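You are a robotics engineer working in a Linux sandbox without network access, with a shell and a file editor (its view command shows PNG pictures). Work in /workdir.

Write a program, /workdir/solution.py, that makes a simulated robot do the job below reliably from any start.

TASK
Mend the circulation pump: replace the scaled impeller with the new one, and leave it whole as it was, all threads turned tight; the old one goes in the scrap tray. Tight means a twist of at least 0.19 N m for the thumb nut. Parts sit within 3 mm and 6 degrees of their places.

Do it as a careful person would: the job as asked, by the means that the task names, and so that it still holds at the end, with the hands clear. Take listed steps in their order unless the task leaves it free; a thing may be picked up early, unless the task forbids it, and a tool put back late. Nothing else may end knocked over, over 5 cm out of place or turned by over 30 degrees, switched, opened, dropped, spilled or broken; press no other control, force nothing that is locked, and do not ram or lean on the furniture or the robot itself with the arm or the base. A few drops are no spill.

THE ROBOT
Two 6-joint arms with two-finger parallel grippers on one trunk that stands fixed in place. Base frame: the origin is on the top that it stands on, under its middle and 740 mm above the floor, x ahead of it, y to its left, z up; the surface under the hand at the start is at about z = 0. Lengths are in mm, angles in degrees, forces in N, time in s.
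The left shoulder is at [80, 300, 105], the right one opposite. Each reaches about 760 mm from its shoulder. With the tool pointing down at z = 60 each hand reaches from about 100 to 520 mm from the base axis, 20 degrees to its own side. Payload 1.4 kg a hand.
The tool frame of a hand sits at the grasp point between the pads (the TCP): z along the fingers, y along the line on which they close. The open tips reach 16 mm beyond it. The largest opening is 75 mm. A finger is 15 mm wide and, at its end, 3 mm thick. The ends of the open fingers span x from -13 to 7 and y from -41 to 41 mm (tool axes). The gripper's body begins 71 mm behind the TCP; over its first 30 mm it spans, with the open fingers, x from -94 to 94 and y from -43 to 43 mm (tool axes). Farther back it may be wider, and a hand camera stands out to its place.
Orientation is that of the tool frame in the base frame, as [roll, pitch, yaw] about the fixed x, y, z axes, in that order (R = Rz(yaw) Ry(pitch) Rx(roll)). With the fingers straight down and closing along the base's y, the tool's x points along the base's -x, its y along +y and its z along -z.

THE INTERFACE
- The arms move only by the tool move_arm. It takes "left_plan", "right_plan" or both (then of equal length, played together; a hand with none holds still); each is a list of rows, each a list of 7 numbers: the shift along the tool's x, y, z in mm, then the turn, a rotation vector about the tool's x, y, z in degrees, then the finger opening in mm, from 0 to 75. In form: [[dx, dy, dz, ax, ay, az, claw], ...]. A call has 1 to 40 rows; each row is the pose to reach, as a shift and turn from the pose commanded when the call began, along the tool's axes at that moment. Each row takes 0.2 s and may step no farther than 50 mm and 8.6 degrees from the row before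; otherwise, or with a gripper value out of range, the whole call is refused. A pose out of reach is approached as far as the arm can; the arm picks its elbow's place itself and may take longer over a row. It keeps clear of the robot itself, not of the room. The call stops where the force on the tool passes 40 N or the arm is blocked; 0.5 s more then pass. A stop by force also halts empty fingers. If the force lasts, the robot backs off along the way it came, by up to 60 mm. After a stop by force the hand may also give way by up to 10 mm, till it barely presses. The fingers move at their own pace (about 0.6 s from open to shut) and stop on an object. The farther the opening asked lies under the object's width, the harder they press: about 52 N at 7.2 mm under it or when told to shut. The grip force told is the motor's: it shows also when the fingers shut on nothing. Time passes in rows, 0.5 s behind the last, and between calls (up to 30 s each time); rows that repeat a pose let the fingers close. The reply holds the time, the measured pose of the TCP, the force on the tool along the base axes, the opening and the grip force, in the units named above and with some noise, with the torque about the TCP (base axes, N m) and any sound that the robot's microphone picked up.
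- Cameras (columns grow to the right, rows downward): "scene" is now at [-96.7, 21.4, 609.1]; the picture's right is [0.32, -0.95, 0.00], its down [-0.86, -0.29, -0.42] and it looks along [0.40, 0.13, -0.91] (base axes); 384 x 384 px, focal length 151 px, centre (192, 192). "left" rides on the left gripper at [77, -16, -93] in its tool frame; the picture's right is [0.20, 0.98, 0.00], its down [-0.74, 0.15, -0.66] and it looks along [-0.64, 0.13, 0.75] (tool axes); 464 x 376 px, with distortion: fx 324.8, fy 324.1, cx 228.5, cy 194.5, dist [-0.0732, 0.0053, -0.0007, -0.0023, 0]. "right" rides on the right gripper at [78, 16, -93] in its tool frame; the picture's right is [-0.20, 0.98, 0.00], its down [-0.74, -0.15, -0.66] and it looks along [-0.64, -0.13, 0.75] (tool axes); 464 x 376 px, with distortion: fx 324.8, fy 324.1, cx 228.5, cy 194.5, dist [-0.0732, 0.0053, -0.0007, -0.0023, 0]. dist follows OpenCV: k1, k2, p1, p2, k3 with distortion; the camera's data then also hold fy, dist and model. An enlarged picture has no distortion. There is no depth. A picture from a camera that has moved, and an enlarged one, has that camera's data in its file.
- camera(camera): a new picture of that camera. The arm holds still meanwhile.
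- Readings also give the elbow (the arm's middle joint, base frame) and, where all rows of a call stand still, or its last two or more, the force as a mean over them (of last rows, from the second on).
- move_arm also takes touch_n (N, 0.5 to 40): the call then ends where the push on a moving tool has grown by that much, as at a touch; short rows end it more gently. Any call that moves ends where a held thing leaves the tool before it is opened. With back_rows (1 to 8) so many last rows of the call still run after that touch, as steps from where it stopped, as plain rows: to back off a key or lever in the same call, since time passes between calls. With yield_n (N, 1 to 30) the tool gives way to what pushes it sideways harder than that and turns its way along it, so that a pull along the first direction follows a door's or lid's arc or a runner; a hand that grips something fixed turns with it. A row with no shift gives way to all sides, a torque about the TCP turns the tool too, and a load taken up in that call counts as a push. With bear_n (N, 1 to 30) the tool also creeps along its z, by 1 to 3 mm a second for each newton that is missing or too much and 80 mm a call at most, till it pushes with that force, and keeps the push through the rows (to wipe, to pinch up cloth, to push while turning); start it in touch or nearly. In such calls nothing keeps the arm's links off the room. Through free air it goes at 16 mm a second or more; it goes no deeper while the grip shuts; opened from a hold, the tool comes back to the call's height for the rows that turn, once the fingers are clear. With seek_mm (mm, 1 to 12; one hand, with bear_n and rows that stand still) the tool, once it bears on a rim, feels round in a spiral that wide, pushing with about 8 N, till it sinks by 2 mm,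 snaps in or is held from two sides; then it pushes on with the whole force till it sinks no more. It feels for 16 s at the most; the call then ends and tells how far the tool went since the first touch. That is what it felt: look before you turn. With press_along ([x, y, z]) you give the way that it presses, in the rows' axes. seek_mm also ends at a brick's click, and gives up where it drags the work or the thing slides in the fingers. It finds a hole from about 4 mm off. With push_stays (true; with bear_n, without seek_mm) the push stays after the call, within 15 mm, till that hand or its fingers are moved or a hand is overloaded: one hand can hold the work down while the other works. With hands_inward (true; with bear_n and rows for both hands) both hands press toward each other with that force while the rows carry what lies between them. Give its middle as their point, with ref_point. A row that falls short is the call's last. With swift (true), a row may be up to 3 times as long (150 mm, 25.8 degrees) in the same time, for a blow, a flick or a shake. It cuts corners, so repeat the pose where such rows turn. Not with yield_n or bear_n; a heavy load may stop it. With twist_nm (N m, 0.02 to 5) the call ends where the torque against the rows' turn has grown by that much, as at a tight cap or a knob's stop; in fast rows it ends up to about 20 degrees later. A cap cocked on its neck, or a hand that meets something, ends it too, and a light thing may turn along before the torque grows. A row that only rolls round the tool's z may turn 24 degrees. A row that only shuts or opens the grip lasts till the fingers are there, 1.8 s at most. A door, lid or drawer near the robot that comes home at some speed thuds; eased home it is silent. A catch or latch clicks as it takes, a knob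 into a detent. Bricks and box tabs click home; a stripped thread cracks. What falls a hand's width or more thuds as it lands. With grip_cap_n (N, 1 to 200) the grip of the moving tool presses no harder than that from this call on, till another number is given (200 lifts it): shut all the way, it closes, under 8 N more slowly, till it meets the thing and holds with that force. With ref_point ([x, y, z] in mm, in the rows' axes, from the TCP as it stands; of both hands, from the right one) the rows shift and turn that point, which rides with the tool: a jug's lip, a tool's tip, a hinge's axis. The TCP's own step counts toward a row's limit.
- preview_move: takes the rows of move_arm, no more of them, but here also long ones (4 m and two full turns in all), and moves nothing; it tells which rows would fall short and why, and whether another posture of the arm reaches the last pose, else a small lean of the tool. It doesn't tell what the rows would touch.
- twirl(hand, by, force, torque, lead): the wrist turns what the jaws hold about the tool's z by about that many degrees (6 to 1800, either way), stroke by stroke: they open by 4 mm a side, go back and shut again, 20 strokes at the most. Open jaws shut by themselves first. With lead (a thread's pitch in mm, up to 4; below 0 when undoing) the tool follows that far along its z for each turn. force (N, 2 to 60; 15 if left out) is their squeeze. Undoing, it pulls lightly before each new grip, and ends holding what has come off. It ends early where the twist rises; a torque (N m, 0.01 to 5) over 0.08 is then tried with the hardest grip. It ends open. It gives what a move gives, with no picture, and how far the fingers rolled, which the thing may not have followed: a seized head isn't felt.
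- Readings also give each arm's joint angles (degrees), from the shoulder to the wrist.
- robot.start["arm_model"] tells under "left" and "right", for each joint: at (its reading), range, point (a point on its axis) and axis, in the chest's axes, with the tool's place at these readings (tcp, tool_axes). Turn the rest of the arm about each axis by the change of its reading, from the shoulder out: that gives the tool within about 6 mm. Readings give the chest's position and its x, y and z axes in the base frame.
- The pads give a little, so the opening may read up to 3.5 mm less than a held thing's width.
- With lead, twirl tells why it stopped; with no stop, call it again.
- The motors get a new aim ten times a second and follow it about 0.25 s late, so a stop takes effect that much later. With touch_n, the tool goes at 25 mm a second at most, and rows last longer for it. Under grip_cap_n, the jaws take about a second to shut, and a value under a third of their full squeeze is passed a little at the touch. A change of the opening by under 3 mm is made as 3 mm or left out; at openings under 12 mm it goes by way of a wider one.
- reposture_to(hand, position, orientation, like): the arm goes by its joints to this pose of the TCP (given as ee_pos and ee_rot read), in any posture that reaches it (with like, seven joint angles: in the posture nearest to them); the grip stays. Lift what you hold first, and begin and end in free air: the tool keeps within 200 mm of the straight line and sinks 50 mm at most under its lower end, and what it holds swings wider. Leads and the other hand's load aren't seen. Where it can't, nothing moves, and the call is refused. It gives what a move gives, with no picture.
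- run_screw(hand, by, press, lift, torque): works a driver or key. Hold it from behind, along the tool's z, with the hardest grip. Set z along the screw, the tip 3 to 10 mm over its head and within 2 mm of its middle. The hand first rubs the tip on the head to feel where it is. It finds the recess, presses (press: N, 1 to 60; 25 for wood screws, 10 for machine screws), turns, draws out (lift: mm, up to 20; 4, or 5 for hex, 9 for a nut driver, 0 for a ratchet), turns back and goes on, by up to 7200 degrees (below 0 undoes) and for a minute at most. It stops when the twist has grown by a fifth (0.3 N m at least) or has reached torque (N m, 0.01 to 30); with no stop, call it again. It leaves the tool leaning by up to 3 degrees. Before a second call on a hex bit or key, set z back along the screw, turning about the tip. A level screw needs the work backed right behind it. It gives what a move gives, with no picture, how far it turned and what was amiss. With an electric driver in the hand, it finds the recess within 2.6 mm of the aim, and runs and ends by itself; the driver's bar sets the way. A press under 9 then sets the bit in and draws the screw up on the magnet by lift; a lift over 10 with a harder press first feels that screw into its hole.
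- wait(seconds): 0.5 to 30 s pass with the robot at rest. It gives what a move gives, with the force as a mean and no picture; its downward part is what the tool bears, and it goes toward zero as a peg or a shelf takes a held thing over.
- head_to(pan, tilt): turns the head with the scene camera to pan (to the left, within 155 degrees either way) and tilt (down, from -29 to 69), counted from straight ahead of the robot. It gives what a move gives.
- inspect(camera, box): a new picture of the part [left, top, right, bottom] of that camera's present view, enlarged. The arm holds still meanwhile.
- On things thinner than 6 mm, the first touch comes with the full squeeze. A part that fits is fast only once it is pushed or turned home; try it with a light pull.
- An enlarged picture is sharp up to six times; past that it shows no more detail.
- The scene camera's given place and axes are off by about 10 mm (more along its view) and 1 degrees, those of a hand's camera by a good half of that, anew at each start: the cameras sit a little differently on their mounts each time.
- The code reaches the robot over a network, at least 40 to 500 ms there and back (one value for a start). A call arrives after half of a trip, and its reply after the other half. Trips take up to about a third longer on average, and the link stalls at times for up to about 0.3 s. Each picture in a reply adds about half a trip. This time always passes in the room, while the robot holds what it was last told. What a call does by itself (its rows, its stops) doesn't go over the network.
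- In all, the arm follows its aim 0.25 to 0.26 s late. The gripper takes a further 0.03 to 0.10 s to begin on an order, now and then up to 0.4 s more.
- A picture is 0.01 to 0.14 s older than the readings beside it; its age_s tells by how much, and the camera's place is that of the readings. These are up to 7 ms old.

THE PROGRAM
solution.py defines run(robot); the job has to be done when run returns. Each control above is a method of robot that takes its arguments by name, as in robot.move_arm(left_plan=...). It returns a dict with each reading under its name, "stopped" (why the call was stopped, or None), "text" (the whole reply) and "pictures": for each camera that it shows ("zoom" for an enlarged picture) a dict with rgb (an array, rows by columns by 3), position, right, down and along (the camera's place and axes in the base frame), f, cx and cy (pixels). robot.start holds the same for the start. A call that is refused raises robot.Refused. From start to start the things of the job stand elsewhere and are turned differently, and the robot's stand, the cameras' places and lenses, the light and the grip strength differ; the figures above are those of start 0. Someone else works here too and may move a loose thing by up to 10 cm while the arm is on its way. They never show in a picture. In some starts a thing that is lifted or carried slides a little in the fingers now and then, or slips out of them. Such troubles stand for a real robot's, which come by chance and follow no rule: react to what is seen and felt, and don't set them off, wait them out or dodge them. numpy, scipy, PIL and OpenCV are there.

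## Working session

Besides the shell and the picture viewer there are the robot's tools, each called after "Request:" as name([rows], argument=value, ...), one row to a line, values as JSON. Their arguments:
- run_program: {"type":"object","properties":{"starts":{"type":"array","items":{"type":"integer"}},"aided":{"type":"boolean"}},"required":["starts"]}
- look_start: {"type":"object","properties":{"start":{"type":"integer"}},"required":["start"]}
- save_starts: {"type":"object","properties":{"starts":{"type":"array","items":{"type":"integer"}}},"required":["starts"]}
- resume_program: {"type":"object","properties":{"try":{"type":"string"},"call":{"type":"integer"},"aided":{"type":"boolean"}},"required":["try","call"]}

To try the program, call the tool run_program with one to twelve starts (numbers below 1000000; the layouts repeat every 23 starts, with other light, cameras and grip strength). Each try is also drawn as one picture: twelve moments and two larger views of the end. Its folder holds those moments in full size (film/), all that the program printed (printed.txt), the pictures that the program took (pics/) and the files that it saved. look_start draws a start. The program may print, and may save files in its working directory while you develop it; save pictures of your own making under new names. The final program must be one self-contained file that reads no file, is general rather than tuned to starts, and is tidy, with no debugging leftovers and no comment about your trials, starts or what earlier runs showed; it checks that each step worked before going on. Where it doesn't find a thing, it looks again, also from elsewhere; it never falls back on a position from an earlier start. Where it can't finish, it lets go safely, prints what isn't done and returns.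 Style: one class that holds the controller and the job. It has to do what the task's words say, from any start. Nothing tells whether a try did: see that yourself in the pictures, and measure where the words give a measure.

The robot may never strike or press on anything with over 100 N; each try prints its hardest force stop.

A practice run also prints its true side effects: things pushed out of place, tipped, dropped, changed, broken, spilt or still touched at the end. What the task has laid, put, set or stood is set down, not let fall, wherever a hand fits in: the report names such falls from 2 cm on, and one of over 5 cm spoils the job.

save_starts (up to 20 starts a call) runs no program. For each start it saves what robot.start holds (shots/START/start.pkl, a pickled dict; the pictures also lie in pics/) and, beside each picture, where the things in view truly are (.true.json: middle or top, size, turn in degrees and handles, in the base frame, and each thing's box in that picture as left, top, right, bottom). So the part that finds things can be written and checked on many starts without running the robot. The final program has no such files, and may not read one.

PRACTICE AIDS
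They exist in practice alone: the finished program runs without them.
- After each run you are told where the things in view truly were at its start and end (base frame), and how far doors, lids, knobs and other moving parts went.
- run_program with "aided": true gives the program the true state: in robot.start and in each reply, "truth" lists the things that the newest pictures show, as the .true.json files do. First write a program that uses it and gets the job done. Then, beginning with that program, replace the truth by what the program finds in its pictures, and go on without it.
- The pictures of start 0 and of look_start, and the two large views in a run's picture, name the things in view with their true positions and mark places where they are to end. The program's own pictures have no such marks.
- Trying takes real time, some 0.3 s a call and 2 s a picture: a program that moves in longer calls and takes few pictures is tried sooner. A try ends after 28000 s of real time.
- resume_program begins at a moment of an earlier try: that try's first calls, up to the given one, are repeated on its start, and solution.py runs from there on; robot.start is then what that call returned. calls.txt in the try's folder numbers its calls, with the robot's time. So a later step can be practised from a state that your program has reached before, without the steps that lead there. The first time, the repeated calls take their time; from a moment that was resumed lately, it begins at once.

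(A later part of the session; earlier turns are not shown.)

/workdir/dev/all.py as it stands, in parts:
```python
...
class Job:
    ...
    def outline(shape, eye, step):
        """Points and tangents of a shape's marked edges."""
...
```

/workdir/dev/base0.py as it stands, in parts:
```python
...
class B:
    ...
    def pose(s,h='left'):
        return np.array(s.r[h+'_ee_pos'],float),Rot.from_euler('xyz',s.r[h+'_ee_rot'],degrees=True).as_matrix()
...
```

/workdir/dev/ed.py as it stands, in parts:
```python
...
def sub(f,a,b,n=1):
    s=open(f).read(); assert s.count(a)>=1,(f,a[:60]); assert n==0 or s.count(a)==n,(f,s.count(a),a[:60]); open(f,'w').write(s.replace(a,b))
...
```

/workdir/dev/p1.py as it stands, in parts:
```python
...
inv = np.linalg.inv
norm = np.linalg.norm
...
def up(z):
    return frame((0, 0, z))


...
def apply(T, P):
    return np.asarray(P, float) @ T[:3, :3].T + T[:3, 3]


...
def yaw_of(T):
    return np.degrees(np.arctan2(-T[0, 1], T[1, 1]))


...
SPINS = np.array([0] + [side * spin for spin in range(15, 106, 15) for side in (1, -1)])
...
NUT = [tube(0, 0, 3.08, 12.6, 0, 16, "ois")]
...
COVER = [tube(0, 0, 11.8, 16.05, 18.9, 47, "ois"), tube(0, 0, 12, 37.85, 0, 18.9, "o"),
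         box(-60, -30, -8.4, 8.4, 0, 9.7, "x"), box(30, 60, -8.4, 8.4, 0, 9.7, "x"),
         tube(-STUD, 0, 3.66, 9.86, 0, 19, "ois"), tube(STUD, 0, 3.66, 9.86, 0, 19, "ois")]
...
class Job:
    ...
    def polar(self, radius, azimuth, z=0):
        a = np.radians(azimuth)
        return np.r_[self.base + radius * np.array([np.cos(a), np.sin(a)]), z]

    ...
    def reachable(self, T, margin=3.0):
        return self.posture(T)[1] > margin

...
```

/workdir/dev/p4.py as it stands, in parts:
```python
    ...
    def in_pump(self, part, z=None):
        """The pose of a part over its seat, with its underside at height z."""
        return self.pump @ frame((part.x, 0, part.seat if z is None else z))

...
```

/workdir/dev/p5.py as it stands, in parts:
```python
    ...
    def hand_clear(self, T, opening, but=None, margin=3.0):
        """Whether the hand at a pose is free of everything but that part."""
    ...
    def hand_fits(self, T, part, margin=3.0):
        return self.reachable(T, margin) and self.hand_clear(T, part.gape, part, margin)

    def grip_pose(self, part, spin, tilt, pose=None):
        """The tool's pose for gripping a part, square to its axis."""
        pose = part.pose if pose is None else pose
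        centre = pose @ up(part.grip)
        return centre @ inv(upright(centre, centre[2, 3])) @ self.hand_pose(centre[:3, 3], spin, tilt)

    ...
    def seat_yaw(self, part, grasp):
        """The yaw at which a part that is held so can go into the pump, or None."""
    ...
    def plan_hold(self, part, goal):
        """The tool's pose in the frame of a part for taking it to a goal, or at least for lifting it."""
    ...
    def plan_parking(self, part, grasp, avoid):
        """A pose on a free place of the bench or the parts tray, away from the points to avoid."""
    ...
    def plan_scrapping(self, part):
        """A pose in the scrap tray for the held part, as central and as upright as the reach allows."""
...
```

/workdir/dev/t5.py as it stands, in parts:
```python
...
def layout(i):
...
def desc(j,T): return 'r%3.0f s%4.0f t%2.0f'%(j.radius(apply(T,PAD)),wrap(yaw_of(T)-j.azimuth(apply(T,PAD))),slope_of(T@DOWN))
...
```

```bash
cd /workdir/dev; cat p4.py
```

```text
    # ---- what is where

    def in_pump(self, part, z=None):
        """The pose of a part over its seat, with its underside at height z."""
        return self.pump @ frame((part.x, 0, part.seat if z is None else z))

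    def assembly(self):
        """The pump's shape with the parts that are known to be home."""
        return BODY + [solid for part in self.parts if part.place == "pump" for solid in moved(part.shape, part.x, part.seat)]

    def loose(self, but=None):
        """Shapes and poses of the parts that are not home."""
        return [(part.shape, self.tool() @ self.grasp if part is self.held else part.pose) for part in self.parts
                if part.place != "pump" and part is not but and part.pose is not None]

    def headroom(self):
        """The height of a carried part's underside, or of the fingertips, that clears the pump."""
        return max(solid[6] for solid in self.assembly()) + 10

    def relief(self, P, margin, but=None):
        """The height of the tallest thing within a margin of each point."""
        things = [(BODY, self.pump), (walls(SCRAP_TRAY), self.scrap_tray), (walls(PARTS_TRAY), self.parts_tray), (LEAFLET, self.leaflet)]
        things += [(part.shape, part.pose) for part in self.parts if part.place != "hand" and part is not but]
        top = np.zeros(len(P))
        for shape, pose in things:
            if pose is not None and norm(P[:, :2] - pose[:2, 3], axis=1).min() < 280:
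                local = apply(inv(upright(pose, 0)), P)
                for solid in shape:
                    local[:, 2] = solid[5]
                    hit = self.inside([solid], local, -margin)
                    top[hit] = np.maximum(top[hit], solid[6] + pose[2, 3])
        return top

    def floor_at(self, p):
        in_tray = any(self.inside(shape, apply(inv(pose), [p[0], p[1], shape[0][5] + 1]), 0)
                      for shape, pose in ((SCRAP_TRAY, self.scrap_tray), (PARTS_TRAY, self.parts_tray)))
        return TRAY_FLOOR * in_tray

    # ---- looking

    def fit(self, picture, shape, pose, height, spread, others=(), **search):
        """Like locate, with poses in the base frame."""
        camera = inv(picture["pose"])
        others = [(other, camera @ its_pose) for other, its_pose in others]
        T, share, _ = self.locate(picture, shape, camera @ pose, (0, 0, height), spread, others, **search)
        return picture["pose"] @ T, share

    def move_pump(self, pose):
        for part in self.parts:
            if part.place in ("pump", "stud") and part.pose is not None:
                part.pose = pose @ inv(self.pump) @ part.pose
        self.pump = pose

    def see_pump(self, picture, spread=(4, 4, 3, 0.3, 0.3, 1), reach=16):
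        """Updates the pump's pose, and with it that of the parts on it."""
        centre = self.pump @ up(90)
        T, share = self.fit(picture, self.assembly(), upright(centre, centre[2, 3]) @ up(-90), 90, spread, self.loose(),
                            reach=reach, depths=np.arange(-spread[2], spread[2] + 1, 3), yaws=(0,) if reach < 30 else (-3, 0, 3))
        if share > 0.45:
            self.move_pump(T)
        return share > 0.45

    def rescan_pump(self, picture, reach=130):
        """Finds the pump in a picture where it may be well off its known place."""
        before = self.pump
        shape = [solid for solid in self.assembly() if solid[6] > 70 or solid is BODY[0]]
        for _, pose in self.scan(picture, shape, GREY, 0, before[:3, 3], reach, yaw_of(before) + np.arange(-20, 21, 4), 3):
            self.move_pump(pose)
            if self.see_pump(picture, (12, 12, 12, 3, 3, 3), 40):
                return True
        self.move_pump(before)
        return False

    def see_held(self, picture):
        """Updates how the held part sits in the fingers."""
        part, tool = self.held, self.tool()
        T, share = self.fit(picture, part.shape, tool @ self.first_grasp, part.grip, (1.5, 1.5, 1.5, 0.6, 0.6, 1.5),
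                            reach=10, depths=(-2, 0, 2), keep=2)
        if share < 0.75:
            for tip in (0, -12, 12, -25, 25):
                pose = tool @ frame(PAD) @ turn(y=tip) @ frame(-PAD) @ self.first_grasp
                slid, its_share = self.fit(picture, part.shape, pose, part.grip, (5, 5, 5, 6, 6, 6), reach=30,
                                           depths=(-8, -4, 0, 4, 8), yaws=(-8, 0, 8) if part is self.cover else (0,), keep=2)
                if its_share > max(share + 0.1, 0.55):
                    T, share, self.first_grasp = slid, its_share, inv(tool) @ slid
        if share > 0.45:
            self.grasp = inv(tool) @ T
        return share > 0.45

    def see_part(self, part, picture, reach=14):
        """Updates the pose of a part that lies near its known place."""
        centre = part.pose @ up(part.height)
        expected = part.pose if slope_of(part.pose) > 3 else upright(centre, centre[2, 3]) @ up(-part.height)
        others = self.loose(part) + [(self.assembly(), self.pump)]
        search = dict(reach=reach, depths=(-3, 0, 3), yaws=(-4, 0, 4) if part is self.cover else (0,))
        T, share = self.fit(picture, part.shape, expected, part.height, (8, 8, 3, 0.6, 0.6, 3), others, **search)
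        if share < 0.6:
            tipped, its_share = self.fit(picture, part.shape, expected, part.height, (8, 8, 6, 8, 8, 4), others, **search)
            T, share = (tipped, its_share) if its_share > share + 0.15 else (T, share)
        if share < 0.58 or self.tint(picture, part, T) < 0.15:
            return False
        part.pose = T
        return True

    def tint(self, picture, part, pose):
        """How well the colour at a pose suits a part."""
        P = self.visible(picture, part.shape, inv(picture["pose"]) @ pose)[0] * [0.8, 0.8, 1]
        uv, _, seen = self.on_picture(picture, inv(picture["pose"]) @ pose, P, P)
        u, v = uv[seen].round().astype(int).T
        return self.likeness(self.chroma(picture["image"][v, u]), part.colour).sum() / max(1, len(u))

    def candidates(self, part, picture, centre, reach):
        """Likely poses of a loose part, leaving out those where something else is known to be."""
        yaw = yaw_of(part.pose)
        taken = [pose[:2, 3] for shape, pose in self.loose(part) if shape is part.shape]
        poses = []
        for score, pose in self.scan(picture, part.shape, part.colour, 2, centre, reach,
                                     yaw + (np.arange(-90, 90, 5) if part is self.cover else np.zeros(1)), 12):
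            sightline = np.linspace(apply(pose, (0, 0, part.height)), picture["pose"][:3, 3], 80)
            if (score > 0.25 and all(norm(pose[:2, 3] - other) > 15 for other in taken) and
                    (self.relief(sightline, 0, part) < sightline[:, 2] + 10).all()):
                poses.append(up(self.floor_at(pose[:3, 3]) - 2) @ pose)
        return poses[:3]

    def spot(self, part, picture, reach):
        """Searches a hand picture for a loose part."""
        last = part.pose
        for part.pose in self.candidates(part, picture, last[:3, 3], reach):
            if self.see_part(part, picture, 20):
                return True
        part.pose = last
        return False

    def glance(self, p, back=50):
        """A picture of a place, taken from over the pump's height and that far short of it."""
        z = self.headroom() + 20
        for radius in np.r_[np.clip(self.radius(p) - back, 190, 480):189:-20]:
            T = self.raised(self.hand_pose(self.polar(radius, self.azimuth(p), 20)), z)
            if self.hand_clear(T, 75, margin=6):
                break
        self.opening = 75
        self.travel(T, z)
        return self.snap()

    def search(self, part):
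        """Finds a loose part that isn't at its known place: near it, then all over the bench."""
        last = part.pose
        p = last[:3, 3]
        sideways = rot([0, 0, self.azimuth(p)])[:, 1] * 120
        near = ((self.glance(p + side * sideways, back), p, 230) for side, back in ((0, 70), (0, 170), (1, 90), (-1, 90)))
        wide = ((self.align(picture), BENCH, 480) for picture in self.overviews())
        for picture, centre, reach in chain(near, wide):
            for part.pose in self.candidates(part, picture, centre, reach):
                if self.spot(part, self.glance(part.pose[:3, 3]), 50):
                    return
            part.pose = last
        raise RuntimeError(f"the {part.name} is nowhere to be seen")

    def overviews(self):
        """Overviews with the arm to either side, and then with the head turned."""
        pan, tilt = self.robot.start["head pan, tilt"]
        for azimuth, swing in ((90, 0), (-20, 0), (90, 30), (90, -30)):
            self.travel(self.hand_pose(self.polar(240, azimuth, 160)), 160)
            if abs(self.state["head pan, tilt"][0] - pan - swing) > 3:
                self.call("head_to", pan=pan + swing, tilt=tilt)
            yield self.overview()

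    def align(self, picture):
        """Corrects the pose of an overview by the pump in it."""
        T, share = self.fit(picture, self.assembly(), self.pump, 60, (20, 20, 15, 1, 1, 1), reach=45, depths=(-20, -10, 0, 10, 20))
        return dict(picture, pose=self.pump @ inv(T) @ picture["pose"]) if share > 0.45 else picture

    def find_pump(self):
        """Finds the pump with the scene camera and confirms it with the hand's. Returns the overviews taken."""
        pictures, fitted = [], 0
        for picture in self.overviews():
            pictures.append(picture)
            if fitted < 0.75:
                mount, share, _ = self.fit_mount(self.snap(), 75)
                if share > fitted:
                    self.mount, fitted = mount, share
            for score, self.pump in self.scan(picture, PUMP_TOP, GREY, 0, BENCH, 480, range(0, 180, 4), 2):
                if score > (0.33 if len(pictures) == 1 else 0.25) and fitted > 0.5:
                    if self.rescan_pump(self.glance(self.pump[:3, 3], 30), 70):
                        return pictures
        raise RuntimeError("the pump is nowhere to be seen")

    def calibrate(self):
        """Fits the offsets of the joint readings to views of the pump from several postures."""
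        sightings = []
        p = self.pump[:3, 3]
        self.pump = frame(apply(self.pump, (0, 0, 90)) - [0, 0, 90]) @ turn(z=yaw_of(self.pump))
        for back, spin in ((30, 0), (0, 55), (0, 105), (70, 30), (0, -55), (0, -105), (-20, 0)):
            radius = max(self.radius(p) - back, 190)
            self.travel(self.raised(self.hand_pose(self.polar(radius, self.azimuth(p), 100), spin), 155), 155)
            picture, level = self.snap(), self.pump
            if not (self.see_pump(picture, (8, 8, 6, 2, 2, 2), 35) or self.rescan_pump(picture, 50)):
                continue
            sightings.append((self.joints(), self.reading(), inv(self.pump) @ self.tool()))

            def misses(x):
                pump = frame((x[6], x[7], 0)) @ turn(z=x[8])
                views = [vec_of(inv(self.corrected(q, read, x[:6])) @ pump @ seen) for q, read, seen in sightings]
                return np.r_[x[:6] / [1, 1, 1.5, 2.5, 2.5, 2.5], (views / np.repeat([0.8, 0.25], 3)).ravel()]

            x = least_squares(misses, np.r_[self.offsets, level[:2, 3], yaw_of(level)], loss="soft_l1", f_scale=3).x
            self.offsets, self.pump = x[:6], frame((x[6], x[7], 0)) @ turn(z=x[8])
        if len(sightings) < 3:
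            raise RuntimeError("the hand camera doesn't make out the pump")
        for part in self.parts[:-1]:
            part.pose = self.in_pump(part)

    def survey(self):
        """Finds the pump, both trays, the leaflet and the new impeller."""
        pictures = self.find_pump()
        self.calibrate()
        things = ((SCRAP_TRAY, RED, range(0, 90, 2)), (PARTS_TRAY, YELLOW, range(0, 180, 2)), (LEAFLET_LINES, PAPER, range(-180, 0, 2)))
        best = [(0, None)] * len(things)
        for picture in map(self.align, chain(pictures, self.overviews())):
            for k, (shape, colour, yaws) in enumerate(things):
                found = self.scan(picture, shape, colour, 0, BENCH, 480, yaws)
                if shape is LEAFLET_LINES:
                    found = [(score, pose) for score, pose in found if apply(inv(pose), self.pump[:3, 3])[1] < -120]
                best[k] = max([best[k], *found], key=lambda pair: pair[0])
            if best[0][0] > 0.5 and best[1][0] > 0.3:
                break
        else:
            raise RuntimeError("a tray is nowhere to be seen")
        self.scrap_tray, self.parts_tray, self.leaflet = (pose if score > 0.28 else None for score, pose in best)
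        self.new.pose = self.parts_tray @ up(TRAY_FLOOR)
        on_tray = [pose for pose in self.candidates(self.new, picture, self.parts_tray[:3, 3], 190) if pose[2, 3] > 1]
        self.new.pose = (on_tray + [self.new.pose])[0]
        if not self.spot(self.new, self.glance(self.new.pose[:3, 3]), 60):
            self.search(self.new)
```

```bash
cd /workdir/dev; cat p5.py
```

```text
    # ---- planning

    def hand_clear(self, T, opening, but=None, margin=3.0):
        """Whether the hand at a pose is free of everything but that part."""
        back = np.interp(HAND_LEVELS, [-66, -21, 15], [-70, -37, -7])
        thick = np.interp(HAND_LEVELS, [-66, -26, 16], [25, 13, 3])
        fingers = apply(T, [(x, side * (opening / 2 + y), z) for z, far, t in zip(HAND_LEVELS, back, thick)
                            for x in np.linspace(far, 6, 5) for y in (0, t) for side in (-1, 1)])
        body = apply(T, [(x, y, -71) for x in np.linspace(-94, 94, 11) for y in np.linspace(-43, 43, 5)])
        return ((fingers[:, 2] > self.relief(fingers, 1 + margin, but)).all() and
                (body[:, 2] > self.relief(body, 5 + 3 * margin, but) + 2 * margin).all())

    def hand_fits(self, T, part, margin=3.0):
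        return self.reachable(T, margin) and self.hand_clear(T, part.gape, part, margin)

    def grip_pose(self, part, spin, tilt, pose=None):
        """The tool's pose for gripping a part, square to its axis."""
        pose = part.pose if pose is None else pose
        centre = pose @ up(part.grip)
        return centre @ inv(upright(centre, centre[2, 3])) @ self.hand_pose(centre[:3, 3], spin, tilt)

    def blindness(self, part, spin):
        """A cost for having the pump's body behind the camera's view while the hand is at a stud."""
        p = self.in_pump(part)[:3, 3]
        return 2 * max(0, (p - self.pump[:3, 3]) @ rot([0, 0, self.azimuth(p) + spin])[:, 0])

    def seat_yaw(self, part, grasp):
        """The yaw at which a part that is held so can go into the pump, or None."""
        p = self.in_pump(part)[:3, 3]
        straight = self.azimuth(p) - yaw_of(self.in_pump(part) @ inv(grasp))
        spins = sorted(SPINS[:11], key=lambda spin: abs(spin) + self.blindness(part, spin))
        for yaw in [0] if part.keeps_yaw else straight + np.array(spins):
            low, high = (self.in_pump(part, z) @ turn(z=yaw) @ inv(grasp) for z in (part.seat, self.headroom()))
            if slope_of(low @ DOWN) < 27 and self.reachable(high) and self.hand_fits(low, part):
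                return yaw
        return None

    def plan_hold(self, part, goal):
        """The tool's pose in the frame of a part for taking it to a goal, or at least for lifting it."""
        p = part.pose[:3, 3]
        across = yaw_of(part.pose) + 90 - self.azimuth(p)
        options = sorted((abs(wrap(spin - across, 180) if part is self.cover else spin) + 4 * abs(tilt) + 0.1 * abs(spin), spin, tilt)
                         for spin in SPINS for tilt in (0, 6, 12, 18, 24, 30, 36, -8, -16))
        rise = self.headroom() - p[2] if part.place in ("pump", "stud") else 30
        holds = []
        for _, spin, tilt in options:
            T = self.grip_pose(part, spin, tilt)
            if self.hand_fits(T, part) and self.reachable(up(rise) @ T):
                holds.append(inv(part.pose) @ T)
                if goal != "pump" or self.seat_yaw(part, inv(holds[-1])) is not None:
                    return holds[-1]
        if not holds:
            raise RuntimeError(f"the {part.name} is out of the hand's reach")
        return holds[0]

    def plan_parking(self, part, grasp, avoid):
        """A pose on a free place of the bench or the parts tray, away from the points to avoid."""
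        corners = apply(self.parts_tray, [(x, y, 0) for x in (-125, 125) for y in (-155, 155)])
        corners = sorted(corners, key=lambda p: -norm(p - self.scrap_tray[:3, 3]))[:2] + [min(corners, key=self.radius)]
        known = [self.base + (0, 90), (0, 0), *(p[:2] for p in corners),
                 *(pose[:2, 3] for pose in (self.pump, self.scrap_tray, self.parts_tray))]
        if self.leaflet is not None:
            known += [apply(self.leaflet, (x, -130, 0))[:2] for x in (-200, 200)]
        bench = cv2.convexHull(np.array(known, np.float32))
        rim = self.outline(part.shape, np.array([1.0, 0, 1e3]), 12)[0]
        footprint = np.vstack([rim, rim * 0.5]) * [1, 1, 0]
        places = [self.polar(r, a) for r in range(195, 450, 15) for a in range(-90, 110, 4)]
        places.sort(key=lambda p: norm(p - self.pump[:3, 3]) + 0.5 * abs(self.radius(p) - 270))
        straight = -yaw_of(inv(grasp))
        for margin in (32, 20, 10):
            for p in places:
                if self.relief(p[None], margin + 12)[0] or any(norm(p[:2] - q[:2]) < part.width / 2 + 35 for q in avoid):
                    continue
                for spin in (0, 30, -30, 60, -60):
                    pose = frame(p + [0, 0, self.floor_at(p)]) @ turn(z=self.azimuth(p) + straight + spin)
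                    under, T = apply(pose, footprint), pose @ inv(grasp)
                    if (all(cv2.pointPolygonTest(bench, tuple(map(float, q[:2])), False) > 0 for q in under) and
                            min(norm(under, axis=1).min() + 20, norm(under[:, :2] - self.base, axis=1).min()) > 150 and
                            not self.relief(under, margin).any() and self.hand_fits(T, part) and self.reachable(up(32) @ T)):
                        return pose
        raise RuntimeError(f"there is no room to put the {part.name} down")

    def plan_scrapping(self, part):
        """A pose in the scrap tray for the held part, as central and as upright as the reach allows."""
        spots = [apply(self.scrap_tray, (x, y, TRAY_FLOOR)) for x in (-26, 0, 26) for y in (-26, 0, 26)]
        spots = [spots[4], min(spots, key=self.radius)]
        for lean in range(0, 45, 4):
            for p in spots:
                outward = turn(z=self.azimuth(p))
                pose = (frame(p + [0, 0, 21 * np.sin(np.radians(lean))]) @ outward @ turn(y=-lean) @
                        turn(z=-yaw_of(inv(self.grasp))))
                T = pose @ inv(self.grasp)
                if self.hand_fits(T, part) and self.reachable(up(32) @ T):
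                    return pose
        raise RuntimeError("the scrap tray is out of the hand's reach")

    def plan_strokes(self, nut):
        """The tilt and the range of spin for turning a nut."""
        best = (0, 0, 0, 0)
        for tilt in (0, 6, 12, 18, 24, -8, -16):
            first = None
            for spin in range(-115, 116, 5):
                low, high = (self.grip_pose(nut, spin, tilt, self.in_pump(nut, z)) for z in (nut.seat, nut.seat + 8))
                if self.reachable(high, 2) and self.hand_fits(low, nut, 2):
                    first = spin if first is None else first
                    best = max(best, (spin - first - 2 * abs(tilt), tilt, first, spin))
                else:
                    first = None
            if best[0] > 190:
                break
        if best[3] - best[2] < 40:
            raise RuntimeError("a thumb nut is out of the hand's reach")
        return best[1:]
```

```bash
cd /workdir/dev; cat p6.py p7.py
```

```text
    # ---- handling

    def holding(self):
        part = self.held
        return (part.squeeze + part.width) / 2 < self.state["left_gripper_width"] < part.width + 4

    def carry(self, T):
        """Goes to a pose over the top of the pump."""
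        return self.travel(T, self.headroom() + (self.held.grip if self.held else 8))

    def slide_to(self, T, force, home=False):
        """Moves straight up or down to a pose, harder while it sticks. With home, it ends against a stop there.

        Returns the way that is left.
        """
        way = np.sign(T[2, 3] - self.tool()[2, 3])
        left, push = abs(T[2, 3] - self.tool()[2, 3]), 0
        for _ in range(40):
            before = left
            ahead = max(left - (9 if way > 0 else 5), -3 if home else -1.5)
            stopped = self.follow([self.loaded(up(-way * ahead) @ T, -way * push)])
            left = way * (T[2, 3] - self.tool()[2, 3])
            if stopped or left < (-6 if home else 1) or self.held and not self.holding():
                break
            if before - left > 10:
                push = 0
            elif before - left < 1:
                force = min(force, push + 4) if left < 2 else force
                if push >= force:
                    break
                push += 4
        if push:
            self.follow([up(-way * left) @ T])
        return left

    def sight(self, part):
        """Looks at a part that isn't in the hand."""
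        picture = self.snap()
        if part.place == "bench":
            return self.see_part(part, picture) or self.spot(part, picture, 130)
        return self.see_pump(picture) or self.rescan_pump(picture)

    def reach_for(self, part, hold):
        """Brings the open fingers round a part. Gives up where it isn't as planned."""
        self.opening = part.gape
        planned = part.pose
        T = part.pose @ hold
        self.carry(self.raised(T, part.pose[2, 3] + part.height + 22))
        for rise, within in ((part.height - part.grip + 10, 15), (0, 6)):
            if not self.sight(part):
                self.withdraw()
                self.search(part)
                return False
            change = vec_of(inv(planned) @ part.pose)
            if norm(change[:3]) > within or norm(change[3:]) > 6:
                return False
            planned = part.pose
            if rise:
                self.go(up(rise) @ part.pose @ hold, 12)
            if self.settle(part.pose @ hold):
                return False
        return True

    def withdraw(self, rise=30):
        T = self.tool()
        self.go(self.raised(T, apply(T, PAD)[2] + rise), 12)

    def let_go(self, place, pose):
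        part, self.held = self.held, None
        part.place, part.pose = place, pose
        self.follow([part.gape])
        self.withdraw(part.height - part.grip + 22)

    def take(self, part, goal):
        """Grips a part and lifts it clear."""
        hold = self.plan_hold(part, goal)
        if not self.reach_for(part, hold):
            return
        self.follow([part.squeeze])
        T, mounted = part.pose @ hold, part.place != "bench"
        grasp = inv(self.tool()) @ part.pose
        self.grasp = self.first_grasp = frame((0, -apply(grasp, (0, 0, part.grip))[1], 0)) @ grasp
        self.held = part
        if not self.holding():
            return self.let_go(part.place, part.pose)
        part.place, z = "hand", part.pose[2, 3]
        if mounted and self.slide_to(up(part.entry + 4 - z) @ T, part.force) > 5:
            return self.let_go("stud", self.in_pump(part, (self.tool() @ self.grasp)[2, 3]))
        self.go(up(self.headroom() - z if mounted else 30) @ T, 12)
        self.watch()

    def watch(self, pump=False):
        """Looks at the held part, and at the pump if asked. Tells whether all is in order."""
        picture = self.snap()
        if not self.holding():
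            self.lose()
            return False
        seen = self.see_held(picture)
        return seen and (not pump or self.see_pump(picture) or self.rescan_pump(picture))

    def lose(self):
        """Finds the part that has left the fingers."""
        part, pose = self.held, self.tool() @ self.grasp
        self.let_go("bench", upright(pose, 0))
        self.search(part)

    def set_down(self, part, plan, place):
        """Sets the held part down at the pose that plan() gives. Tells whether it met the floor there."""
        pose = plan()
        self.carry(up(30) @ pose @ inv(self.grasp))
        before = self.grasp
        if not self.watch() and self.held is None:
            return False
        if norm(vec_of(inv(before) @ self.grasp)[3:]) > 4:
            pose = plan()
        T = pose @ inv(self.grasp)
        self.settle(up(5) @ T, 1.5)
        if self.slide_to(T, 4, home=True) > 6:
            self.booked.append(pose[:3, 3])
            self.withdraw()
            return False
        self.let_go(place, frame((self.tool() @ self.grasp)[:3, 3], pose[:3, :3]))
        return self.see_part(part, self.snap(), 20)

    def park(self, part):
        self.set_down(part, lambda: self.plan_parking(part, self.grasp, self.booked), "bench")

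    def gauge(self, part, picture, heights):
        """Finds how high a part sits on its guide. Returns its pose in the pump's frame, or None."""
        place, part.place = part.place, "stud"
        self.see_pump(picture)
        others = self.loose(part) + [(self.assembly(), self.pump)]
        fits = [self.fit(picture, part.shape, self.in_pump(part, z), part.height, (1, 1, 2, 0.7, 0.7, 1), others) for z in heights]
        T, share = max(fits, key=lambda fit: fit[1])
        if share < 0.5:
            part.place = place
            return None
        part.pose = T
        return inv(self.pump) @ T

    def insert(self, part):
        """Lowers the held part onto its guide and pushes it home."""
        yaw = self.seat_yaw(part, self.grasp)
        if yaw is None:
            return self.park(part)
        rest = part.seat + THREAD * (part.shape is NUT)
        guides = [(-STUD, 0, 0), (STUD, 0, 0)] if part is self.cover else [(0, 0, 0)]

        def aim(z):
            return self.in_pump(part, z) @ turn(z=yaw) @ inv(self.grasp)

        self.carry(aim(self.headroom()))
        for look in range(7):
            if not self.watch(pump=True):
                return
            miss = apply(inv(self.in_pump(part) @ turn(z=yaw)) @ self.tool() @ self.grasp, guides) - guides
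            if look > 1 and norm(miss[:, :2], axis=1).max() < 0.3 + 0.1 * look:
                break
            if not self.hand_fits(aim(rest), part, 1):
                return self.withdraw()
            self.settle(aim(part.entry + (4 if look else 18 if part is self.ring else 10)), 0.4)
        if self.slide_to(aim(part.entry - 3), 4) > 2.5 and self.holding():
            return self.go(aim(self.headroom()), 12)
        self.slide_to(aim(rest), part.force, home=True)
        z = (inv(self.pump) @ self.tool() @ self.grasp)[2, 3]
        self.let_go("stud", self.in_pump(part, z))
        pose = self.gauge(part, self.snap(), np.arange(rest, part.entry + 3, 3))
        if pose is not None and pose[2, 3] < rest + 1.3 and part.shape is not NUT:
            part.place, part.pose = "pump", self.in_pump(part)

    def bring(self, part, goal):
        """Takes a part to the "bench", the "scrap" tray or the "pump", whatever happens on the way."""
        for _ in range(16):
            if part.place == goal:
                return
            if goal == "pump" and part.shape is NUT and part.place == "stud" and part.pose[2, 3] < part.entry - 3:
                return
            if self.held is not part:
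                self.take(part, goal)
            elif goal == "pump":
                self.insert(part)
            elif goal == "scrap":
                self.set_down(part, lambda: self.plan_scrapping(part), "scrap")
            else:
                self.park(part)
        raise RuntimeError(f"the {part.name} didn't get to the {goal}")

    # ---- threads

    def sweep(self, nut, tilt, start, end, rise=0.0, step=23):
        """Poses that turn the hand about a nut's axis, rising with its thread."""
        z = (inv(self.pump) @ nut.pose)[2, 3]
        count = int(np.ceil(abs(end - start) / step))
        return [self.grip_pose(nut, start + (end - start) * k, tilt, self.in_pump(nut, z + rise * k))
                for k in np.arange(1, count + 1) / count]

    def nut_height(self, nut):
        """How far a nut stands over its seat."""
        pose = self.gauge(nut, self.snap(), nut.seat + np.arange(0, THREAD + 1, 2))
        if pose is not None:
            nut.pose = self.in_pump(nut, np.clip(pose[2, 3], nut.seat, nut.seat + THREAD))
        return (inv(self.pump) @ nut.pose)[2, 3] - nut.seat

    def straddle(self, nut):
        """Brings the open fingers round a nut on its stud. Returns the tilt and the spins for its strokes."""
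        for _ in range(4):
            tilt, low, high = self.plan_strokes(nut)
            middle = min(range(low, high, 5), key=lambda spin: abs(spin) + self.blindness(nut, spin))
            if self.reach_for(nut, inv(nut.pose) @ self.grip_pose(nut, middle, tilt)):
                return tilt, low, middle, high
        raise RuntimeError("the fingers didn't get round a thumb nut")

    def stroke(self, nut, tilt, start, middle, end, squeeze):
        """One turn of the wrist with the nut in the fingers, from and back to the middle spin."""
        rise = PITCH * (end - start) / 360
        steps = [*self.sweep(nut, tilt, middle, start), squeeze, *self.sweep(nut, tilt, start, end, rise)]
        stopped = self.follow(steps, swift=True)
        self.follow([nut.gape, *self.sweep(nut, tilt, end, middle)], swift=True)
        return stopped

    def unscrew(self, nut):
        """Turns a nut until it rises no more."""
        tilt, low, middle, high = self.straddle(nut)
        heights = []
        for _ in range(int(2 * THREAD / PITCH * 360 / (high - low))):
            self.stroke(nut, tilt, low, middle, high, nut.squeeze)
            heights.append(self.nut_height(nut))
            turned = len(heights) * (high - low) / 360 * PITCH
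            if turned > THREAD + 0.7 and min(heights[-2:]) > THREAD - 0.5:
                return self.withdraw()
        raise RuntimeError("a thumb nut doesn't come off")

    def tighten(self, nut, tilt, middle, squeeze):
        """Turns a nut in small steps until it takes the twist or the fingers slip on it. Returns the peak twist."""
        self.follow([squeeze])
        peak, spin = 0, middle
        while peak < TIGHT and spin > middle - 42:
            self.follow(self.sweep(nut, tilt, spin, spin - 6), hold=2)
            peak, spin = max(peak, self.state["left_moment"][2]), spin - 6
        self.follow([nut.gape, *self.sweep(nut, tilt, spin, middle)], swift=True)
        return float(peak)

    def screw(self, nut):
        """Runs a nut down its thread and turns it tight. The fingers slip on it before the thread can suffer."""
        tilt, low, middle, high = self.straddle(nut)
        middle = max(middle, low + 45)
        self.follow([*self.sweep(nut, tilt, middle - 1, middle), nut.squeeze])
        squeeze = nut.width - np.clip((nut.width - nut.squeeze) * 33 / self.state["left_gripper_force"], 2.5, 8)
        self.follow([nut.gape])
        height = self.nut_height(nut)
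        for _ in range(int(2 * THREAD / PITCH * 360 / (high - low))):
            self.stroke(nut, tilt, high, middle, low, squeeze)
            before, height = height, self.nut_height(nut)
            if height < 0.6 and before < (high - low) / 360 * PITCH:
                if self.tighten(nut, tilt, middle, squeeze) >= TIGHT:
                    nut.place, nut.pose = "pump", self.in_pump(nut)
                    return self.withdraw()
                squeeze -= 0.7
        raise RuntimeError("a thumb nut doesn't come tight")

    # ---- the job

    def book_cover(self):
        """Keeps the nuts off the place that the cover will need."""
        pose = self.plan_parking(self.cover, inv(self.plan_hold(self.cover, "bench")), [])
        self.booked = list(apply(pose, self.outline(COVER, np.array([1.0, 0, 1e3]), 12)[0]))

    def remove(self, nut):
        self.book_cover()
        self.unscrew(nut)
        self.bring(nut, "bench")
        self.booked = []

    def fasten(self, nut):
        self.bring(nut, "pump")
        self.screw(nut)

    def steps(self):
        yield "finding the things", self.survey
        for nut in self.nuts:
            yield "taking off a thumb nut", partial(self.remove, nut)
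        for part in (self.cover, self.ring):
            yield f"taking off the {part.name}", partial(self.bring, part, "bench")
        yield "scrapping the old impeller", partial(self.bring, self.old, "scrap")
        for part in (self.new, self.ring, self.cover):
            yield f"fitting the {part.name}", partial(self.bring, part, "pump")
        for nut in self.nuts:
            yield "tightening a thumb nut", partial(self.fasten, nut)

    def stand_clear(self):
        """Puts down what is held and takes the hand out of the way."""
        if self.held is not None:
            self.park(self.held)
        self.withdraw()
        self.travel(self.hand_pose(self.polar(240, 60, 160)), 160)

    def work(self):
        steps = list(self.steps())
        for k, (_, step) in enumerate(steps):
            try:
                step()
            except (RuntimeError, self.robot.Refused) as trouble:
                print(f"Stopped: {trouble}. Not done: {', '.join(name for name, _ in steps[k:])}.")
                break
        self.stand_clear()
```

```bash
cd /workdir/dev; cat dbg.py e11.py build.py ed.py sv.py t5.py; ls /workdir/runs
```

```text
import pickle, base64, zlib, time
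np.set_printoptions(suppress=True, precision=2, linewidth=170)
_out = open('dbg.txt', 'w', buffering=1) if __import__('os').getcwd() != '/workdir/dev' else None
def say(*a): print(*a, file=_out)
class Dbg(Job):
    def __init__(self, robot):
        self.log, self.marks, self.ncalls, self.truth, self.depth, self.fits = [], {}, 0, {}, 0, []
        self.note(robot.start, "start")
        super().__init__(robot)
    def note(self, r, tag):
        k = 0
        for t in r.get("truth", ()):
            n = t["name"]
            if n == "thumb nut": n = "nut%d" % k; k += 1
            self.truth[n] = t
        r = {k: v for k, v in r.items() if k != "text"}; r["n"] = self.ncalls
        if "pictures" in r and tag != "start": r["pictures"] = {c: dict(p, rgb=cv2.imencode(".jpg", p["rgb"], [1, 97, cv2.IMWRITE_JPEG_SAMPLING_FACTOR, cv2.IMWRITE_JPEG_SAMPLING_FACTOR_444])[1]) for c, p in r["pictures"].items()}
        self.log.append((tag, r))
    def call(self, name, **a):
        r = super().call(name, **a); self.ncalls += 1
        self.note(r, (name, {k: (v[-1] if k.endswith("plan") else v) for k, v in a.items()}))
        odd = [k[:150] + ('' if v is True or v is None else ' ' + str(v)[:100]) for k, v in r.items() if not k.startswith(("left_", "right_", "chest", "head", "left joints", "right joints", "stopped")) and k not in ("t", "text", "pictures", "truth", "arm_model")]
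        if name not in ('preview_move', 'camera', 'inspect') and (r.get("stopped") or odd): say("   !", self.ncalls, r.get("t"), str(r.get("stopped"))[:150], odd)
        return r
    def snap(self):
        p = super().snap()
        self.log[-1][1]["dev"] = dict(tag=self.ncalls, tool=self.tool(), mount=self.mount.copy(), pump=getattr(self, "pump", None), width=self.state["left_gripper_width"], grasp=getattr(self, "grasp", None))
        return p
    def overview(self):
        p = super().overview()
        for _, r in self.log[-16:]:
            if "zoom" in r.get("pictures", {}): r["pictures"] = {}
        self.log.append(("overview", dict(n=self.ncalls, pictures=dict(overview=dict({k: p[k] for k in ("pose", "f", "cx", "cy")}, rgb=cv2.imencode(".jpg", p["rgb"], [1, 97])[1])), truth=list(self.truth.values()))))
        return p
    def tname(self, part):
        if part.shape is NUT:
            c = [k for k in ("nut0", "nut1") if k in self.truth]
            P = self.tool() @ self.grasp if part is self.held else part.pose
            return min(c, key=lambda k: norm(np.array(self.truth[k]["centre"]) - apply(P, (0, 0, 8)))) if c else None
        return dict(cover="pump cover").get(part.name) or {"old impeller": "scaled impeller"}.get(part.name, part.name)
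    def err(self, part):
        t = self.truth.get(self.tname(part))
        if not t or part.pose is None: return ""
        P = self.tool() @ self.grasp if part is self.held else part.pose
        return "| true %s tilt %s yaw %s err %s" % (t["centre"], t["tilt"], t["yaw"], (apply(P, (0, 0, part.height / 2)) - t["centre"]).round(1))
    def pose_text(self):
        T = self.tool(); p = apply(T, PAD)
        return "r%.0f az%.0f z%.1f s%.0f t%.0f w%.1f F%s" % (self.radius(p), self.azimuth(p), p[2], wrap(yaw_of(T) - self.azimuth(p)), slope_of(T @ DOWN), self.state["left_gripper_width"], self.state["left_force"])
    def fit(self, picture, shape, pose, height, spread, others=(), **k):
        T, share = super().fit(picture, shape, pose, height, spread, others, **k)
        name = {id(NUT): "nut", id(RING): "ring", id(COVER): "cover", id(IMPELLER): "imp"}.get(id(shape), "pump%d" % len(shape))
        self.fits.append((self.ncalls, shape, inv(picture["pose"]) @ T, share))
        say("   " * self.depth + " fit", self.ncalls, name, "%.2f" % share, vec_of(inv(pose @ up(height)) @ T @ up(height)).round(1))
        return T, share
    def scan(self, *a, **k):
        f = super().scan(*a, **k)
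        say("   " * self.depth + " scan", [(round(s, 2), P[:2, 3].round().tolist(), round(yaw_of(P))) for s, P in f[:4]])
        return f
    def steps(self):
        for k, (name, step) in enumerate(super().steps()):
            def f(k=k, step=step):
                self.stage = k; self.checkpoint("s%d" % k); step()
            if k >= getattr(self, "stage", 0): yield name, f
    def checkpoint(self, name):
        state = {k: v for k, v in self.__dict__.items() if k not in ("robot", "log", "marks", "fits")}
        state["state"] = {k: v for k, v in self.state.items() if k not in ("pictures", "arm_model")}
        self.marks[name] = pickle.dumps(state)
        say("== checkpoint", name, self.ncalls, self.state["t"])
    @classmethod
    def resume(cls, robot, blob):
        self = cls.__new__(cls)
        self.__dict__.update(pickle.loads(zlib.decompress(base64.b64decode(blob))))
        self.robot, self.log, self.marks, self.fits, self.depth = robot, [], {}, [], 0
        for p in self.parts: p.shape = next(s for s in (NUT, RING, COVER, IMPELLER) if s == p.shape)
        return self
    def save(self):
        pickle.dump(self.log, open("log.pkl", "wb")); pickle.dump(self.marks, open("marks.pkl", "wb")); pickle.dump(self.fits, open("fits.pkl", "wb"))
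def _trace(name):
    inner = getattr(Job, name)
    def f(self, *a, **k):
        part = next((x for x in a if isinstance(x, SimpleNamespace)), self.held)
        args = " ".join(x.name + "/" + x.place if isinstance(x, SimpleNamespace) else str(x) for x in a if isinstance(x, (SimpleNamespace, str, int, float)))
        if name not in BRIEF: say("   " * self.depth + ">", name, args, "call", self.ncalls, "t", self.state["t"])
        self.depth += 1
        try: r = inner(self, *a, **k)
        finally: self.depth -= 1
        say("   " * self.depth + "<", name, args if name in BRIEF else "", r if isinstance(r, (bool, str, tuple)) else "%.2f" % r if isinstance(r, float) else "", self.pose_text(), self.err(part) if part else "")
        return r
    setattr(Dbg, name, f)
BRIEF = "slide_to watch sight nut_height stroke let_go glance plan_strokes".split()
for _n in BRIEF + "find_pump calibrate survey search take lose set_down insert unscrew screw tighten straddle upright_part".split():
    if hasattr(Job, _n): _trace(_n)
def run(robot):
    j=Dbg.resume(robot,BLOB) if BLOB else Dbg(robot)
    try: j.work()
    except Exception:
        import traceback; say(traceback.format_exc()); print('CRASH',traceback.format_exc()[-300:])
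    finally: j.save()
import sys,glob,pickle,base64,zlib
src=''.join(open(f'/workdir/dev/{n}.py').read()+'\n' for n in sys.argv[1].split('+'))
blob=None
if len(sys.argv)>2:
    d=glob.glob(f'/workdir/runs/{sys.argv[2]}*')[0];m=pickle.load(open(d+'/marks.pkl','rb'))[sys.argv[3]]
    print(d.split('/')[-1],'call',pickle.loads(m)['ncalls']);blob=base64.b64encode(zlib.compress(m)).decode()
open('/workdir/solution.py','w').write(src+f'\nBLOB={blob!r}\n')
import re
def sub(f,a,b,n=1):
    s=open(f).read(); assert s.count(a)>=1,(f,a[:60]); assert n==0 or s.count(a)==n,(f,s.count(a),a[:60]); open(f,'w').write(s.replace(a,b))
def method(f,name,new):
    s=open(f).read(); m=re.search(r'(    @staticmethod\n)?    def %s\(.*?(?=^    def |^    @static|^    # ----|^def |\Z)'%name,s,re.S|re.M); assert m,(f,name)
    open(f,'w').write(s[:m.start()]+(new.strip('\n')+'\n\n' if new else '')+s[m.end():])
import sys;sys.path.insert(0,'..')
import glob
exec(compile(''.join(open(f).read() for f in sorted(glob.glob('p[0-9].py'))),'all.py','exec'))
open('all.py','w').write(''.join(open(f).read() for f in sorted(glob.glob('p[0-9].py'))))
from lg import *
np.set_printoptions(suppress=True,precision=2,linewidth=170)
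def folder(i): return [d.split('/')[-1] for d in sorted(glob.glob(f'/workdir/runs/01[45]_start{i}'))][0]
def job(i):
    class R: start=pickle.load(open(f'/workdir/shots/{i%23 if i>39 else i}/start.pkl','rb'))
    return Job(R)
def loadrun(name):
    L=pickle.load(open(f'/workdir/runs/{name}/log.pkl','rb')); out=[]; last=None
    for tag,r in L:
        if 'left_ee_pos' in r: last=r
        for c,p in r.get('pictures',{}).items():
            if p['rgb'].ndim<3: p['rgb']=cv2.imdecode(p['rgb'],1)
            out.append(dict(n=r.get('n'),tag=tag,cam=c,pic=p,rd=last,truth=r.get('truth'),dev=r.get('dev')))
    return L,out
def hand(j,p):
    d=p['dev']; j.mount=d['mount']; j.state=dict(p['rd'],left_gripper_width=d['width'])
    j.call=lambda *a,**k: dict(pictures=dict(left=p['pic'])); j.tool=lambda: d['tool']
    pic=Job.snap(j); del j.call, j.tool
    return pic
def tdict(t): 
    o={}
    for x in t:
        n=x['name']
        if n=='thumb nut': n='nut1' if 'nut0' in o else 'nut0'
        o[n]=x
    return o
# offline planning check on true layouts
from sv import *
import time,json
def layout(i):
    j=job(i); T={}
    for s in (i,i+23):
        for f in glob.glob(f'/workdir/shots/{s}/pics/*.true.json'): T.update(tdict(json.load(open(f))['things']))
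    L,o=loadrun(folder(i))
    for _,r in L: T.update(tdict(r.get('truth',[])))
    P=lambda n,z=0: frame([*T[n]['centre'][:2],z])@turn(z=T[n]['yaw'])
    j.pump=P('pump cover'); j.scrap_tray=P('scrap tray'); j.parts_tray=P('parts tray'); j.leaflet=P('leaflet'); j.new.pose=P('new impeller',4)
    for p in j.parts[:-1]: p.pose=j.in_pump(p)
    return j,T
def desc(j,T): return 'r%3.0f s%4.0f t%2.0f'%(j.radius(apply(T,PAD)),wrap(yaw_of(T)-j.azimuth(apply(T,PAD))),slope_of(T@DOWN))
if __name__=='__main__':
  ims=[]
  for i in range(int(sys.argv[1]),int(sys.argv[2])):
    j,T=layout(i); t0=time.time(); out='%2d r%3.0f '%(i,j.radius(j.pump[:3,3]))
    try:
        B=j.plan_parking(j.cover,inv(j.plan_hold(j.cover,'bench')),[]); B=list(apply(B,j.outline(COVER,np.array([1,0,1e3]),12)[0]))
        for n in j.nuts: out+=' %s'%(j.plan_strokes(n),)
        for p in (*j.nuts,j.cover,j.ring,j.old):
            h=j.plan_hold(p,'bench'); j.grasp=inv(h); out+=' |'+p.name[:3]+' '+desc(j,p.pose@h)[5:]; p.place='hand'
            p.pose=j.plan_parking(p,j.grasp,B if p.shape is NUT else []) if p is not j.old else j.plan_scrapping(p); p.place='bench'; out+=' > '+desc(j,p.pose@h)
        poses=[(p.shape,p.pose) for p in j.parts]
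        out+='\n      '
        for p in (j.new,j.ring,j.cover,*j.nuts):
            h=j.plan_hold(p,'pump'); out+=' |'+p.name[:3]+' '+desc(j,p.pose@h); p.place='hand'; y=j.seat_yaw(p,inv(h))
            out+=' > '+('RELAY' if y is None else desc(j,j.in_pump(p)@turn(z=y)@h)[5:]); p.place='pump'
    except RuntimeError as e: out+=' FAIL '+str(e); poses=[]
    print(out,'%.0fs'%(time.time()-t0),flush=True)
    im=np.full((300,400,3),255,np.uint8); px=lambda q:(int((850-q[1])/3),int((780-q[0])/3))
    lf=T['leaflet']; LF=frame([*lf['centre'][:2],0])@turn(z=lf['yaw'])
    for shape,pose in poses+[(BODY,j.pump),(SCRAP_TRAY,j.scrap_tray),(PARTS_TRAY,j.parts_tray),([box(-210,210,-96,96,0,1,'xy')],LF),([tube(60,300,0,50,0,1,'o'),tube(0,0,0,55,0,1,'o')],np.eye(4))]:
        for q in apply(pose,j.outline(shape,np.array([1,0,1e3]),2)[0]): cv2.circle(im,px(q),0,(200,0,0) if shape in(NUT,RING,COVER) else (0,0,0))
    cv2.putText(im,str(i),(4,20),0,.7,(0,100,0),2); cv2.imwrite(f'/tmp/pl{i}.png',im)
003_start0
004_start9
005_start9
006_start9
007_start9
008_start9
009_start9
010_start9
011_start9
012_start9
013_start9
014_start0
014_start1
014_start10
014_start11
014_start2
014_start3
014_start4
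014_start5
014_start6
014_start7
014_start8
014_start9
015_start12
015_start13
015_start14
015_start15
015_start16
015_start17
015_start18
015_start19
015_start20
015_start21
015_start22
016_start0
016_start14
016_start16
016_start17
016_start20
016_start4
016_start7
016_start9
```

```bash
cd /workdir/dev; export OMP_NUM_THREADS=1; cat > t8.py <<'EOF'
from t5 import *
j,T=layout(7)
print(j.pump[:3,3],yaw_of(j.pump),j.leaflet[:3,3],yaw_of(j.leaflet),j.scrap_tray[:3,3],j.parts_tray[:3,3])
B=j.plan_parking(j.cover,inv(j.plan_hold(j.cover,'bench')),[]); print('cover',B[:3,3]); B=list(apply(B,j.outline(COVER,np.array([1,0,1e3]),12)[0]))
for p in (*j.nuts,j.cover,j.ring,j.old):
    h=j.plan_hold(p,'bench'); j.grasp=inv(h); p.place='hand'
    p.pose=j.plan_parking(p,j.grasp,B if p.shape is NUT else []) if p is not j.old else j.plan_scrapping(p); p.place='bench'; print(p.name,p.pose[:3,3],desc(j,p.pose@h))
for p in (j.new,j.ring,j.cover): p.place='pump'; p.pose=j.in_pump(p)
for n in j.nuts:
  print([(s,j.reachable(j.grip_pose(n,s,0)),j.hand_clear(j.grip_pose(n,s,0),40,n)) for s in SPINS])
EOF
python t8.py
```

```text
[282. 264.   0.] -74.0 [485. 300.   0.] -90.0 [220.  69.   0.] [206. 573.   0.]
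cover [252.94 529.81   4.  ]
thumb nut [275.81 405.21   0.  ] r240 s -30 t 0
thumb nut [218.8   81.57   4.  ] r270 s   0 t 0
cover [252.94 529.81   4.  ] r300 s  30 t 6
guide ring [122.47 593.44   4.  ] r300 s   0 t 0
old impeller [220.  69.   4.] r281 s   0 t 0
[(np.int64(0), np.True_, np.False_), (np.int64(15), np.True_, np.False_), (np.int64(-15), np.True_, np.True_), (np.int64(30), np.True_, np.False_), (np.int64(-30), np.True_, np.True_), (np.int64(45), np.True_, np.False_), (np.int64(-45), np.True_, np.True_), (np.int64(60), np.True_, np.False_), (np.int64(-60), np.True_, np.True_), (np.int64(75), np.True_, np.False_), (np.int64(-75), np.True_, np.False_), (np.int64(90), np.True_, np.False_), (np.int64(-90), np.True_, np.False_), (np.int64(105), np.True_, np.False_), (np.int64(-105), np.True_, np.False_)]
[(np.int64(0), np.True_, np.False_), (np.int64(15), np.True_, np.False_), (np.int64(-15), np.True_, np.False_), (np.int64(30), np.True_, np.False_), (np.int64(-30), np.True_, np.False_), (np.int64(45), np.True_, np.False_), (np.int64(-45), np.True_, np.False_), (np.int64(60), np.True_, np.False_), (np.int64(-60), np.True_, np.False_), (np.int64(75), np.True_, np.False_), (np.int64(-75), np.True_, np.False_), (np.int64(90), np.True_, np.False_), (np.int64(-90), np.True_, np.False_), (np.int64(105), np.True_, np.False_), (np.int64(-105), np.True_, np.False_)]
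```

```bash
cd /workdir/dev; export OMP_NUM_THREADS=1; python - <<'EOF'
from ed import *
sub('p5.py',"""        places = [self.polar(r, a) for r in range(195, 450, 15) for a in range(-90, 110, 4)]
""","""        places = [self.polar(r, a) for r in range(195, 450, 15) for a in range(-90, 110, 4)]
        places = [p for p in places if norm(p - self.scrap_tray[:3, 3]) > 100]
""")
sub('p5.py',"""        holds = []
        for _, spin, tilt in options:
            T = self.grip_pose(part, spin, tilt)
            if self.hand_fits(T, part) and self.reachable(up(rise) @ T):
                holds.append(inv(part.pose) @ T)
                if goal != "pump" or self.seat_yaw(part, inv(holds[-1])) is not None:
                    return holds[-1]
        if not holds:
            raise RuntimeError(f"the {part.name} is out of the hand's reach")
        return holds[0]
""","""        for margin in (3, 1, 0):
            holds = []
            for _, spin, tilt in options:
                T = self.grip_pose(part, spin, tilt)
                if self.hand_fits(T, part, margin) and self.reachable(up(rise) @ T):
                    holds.append(inv(part.pose) @ T)
                    if goal != "pump" or self.seat_yaw(part, inv(holds[-1])) is not None:
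                        return holds[-1]
            if holds:
                return holds[0]
        raise RuntimeError(f"the {part.name} is out of the hand's reach")
""")
EOF
(python t5.py 0 12 > /tmp/a.txt &  python t5.py 12 23 > /tmp/b.txt; wait); cat /tmp/a.txt /tmp/b.txt | cut -c1-260 | grep -c FAIL; grep -A1 '^ 7 ' /tmp/a.txt; python build.py p1+p2+p3+p4+p5+p6+p7+dbg+e11
```

```text
0
 7 r225  (0, -115, 115) (0, -115, 115) |thu s   0 t 0 > r240 s -30 t 0 |thu s   0 t 0 > r195 s   0 t 0 |cov s  30 t 6 > r300 s  30 t 6 |gui s   0 t 0 > r300 s   0 t 0 |old s   0 t 0 > r281 s   0 t 0
       |new r213 s   0 t 0 > s   0 t 0 |gui r300 s   0 t 0 > s   0 t 0 |cov r300 s  30 t 0 > s  30 t 0 |thu r240 s   0 t 0 > s  45 t 0 |thu r195 s   0 t 0 > s   0 t 0 2s
```

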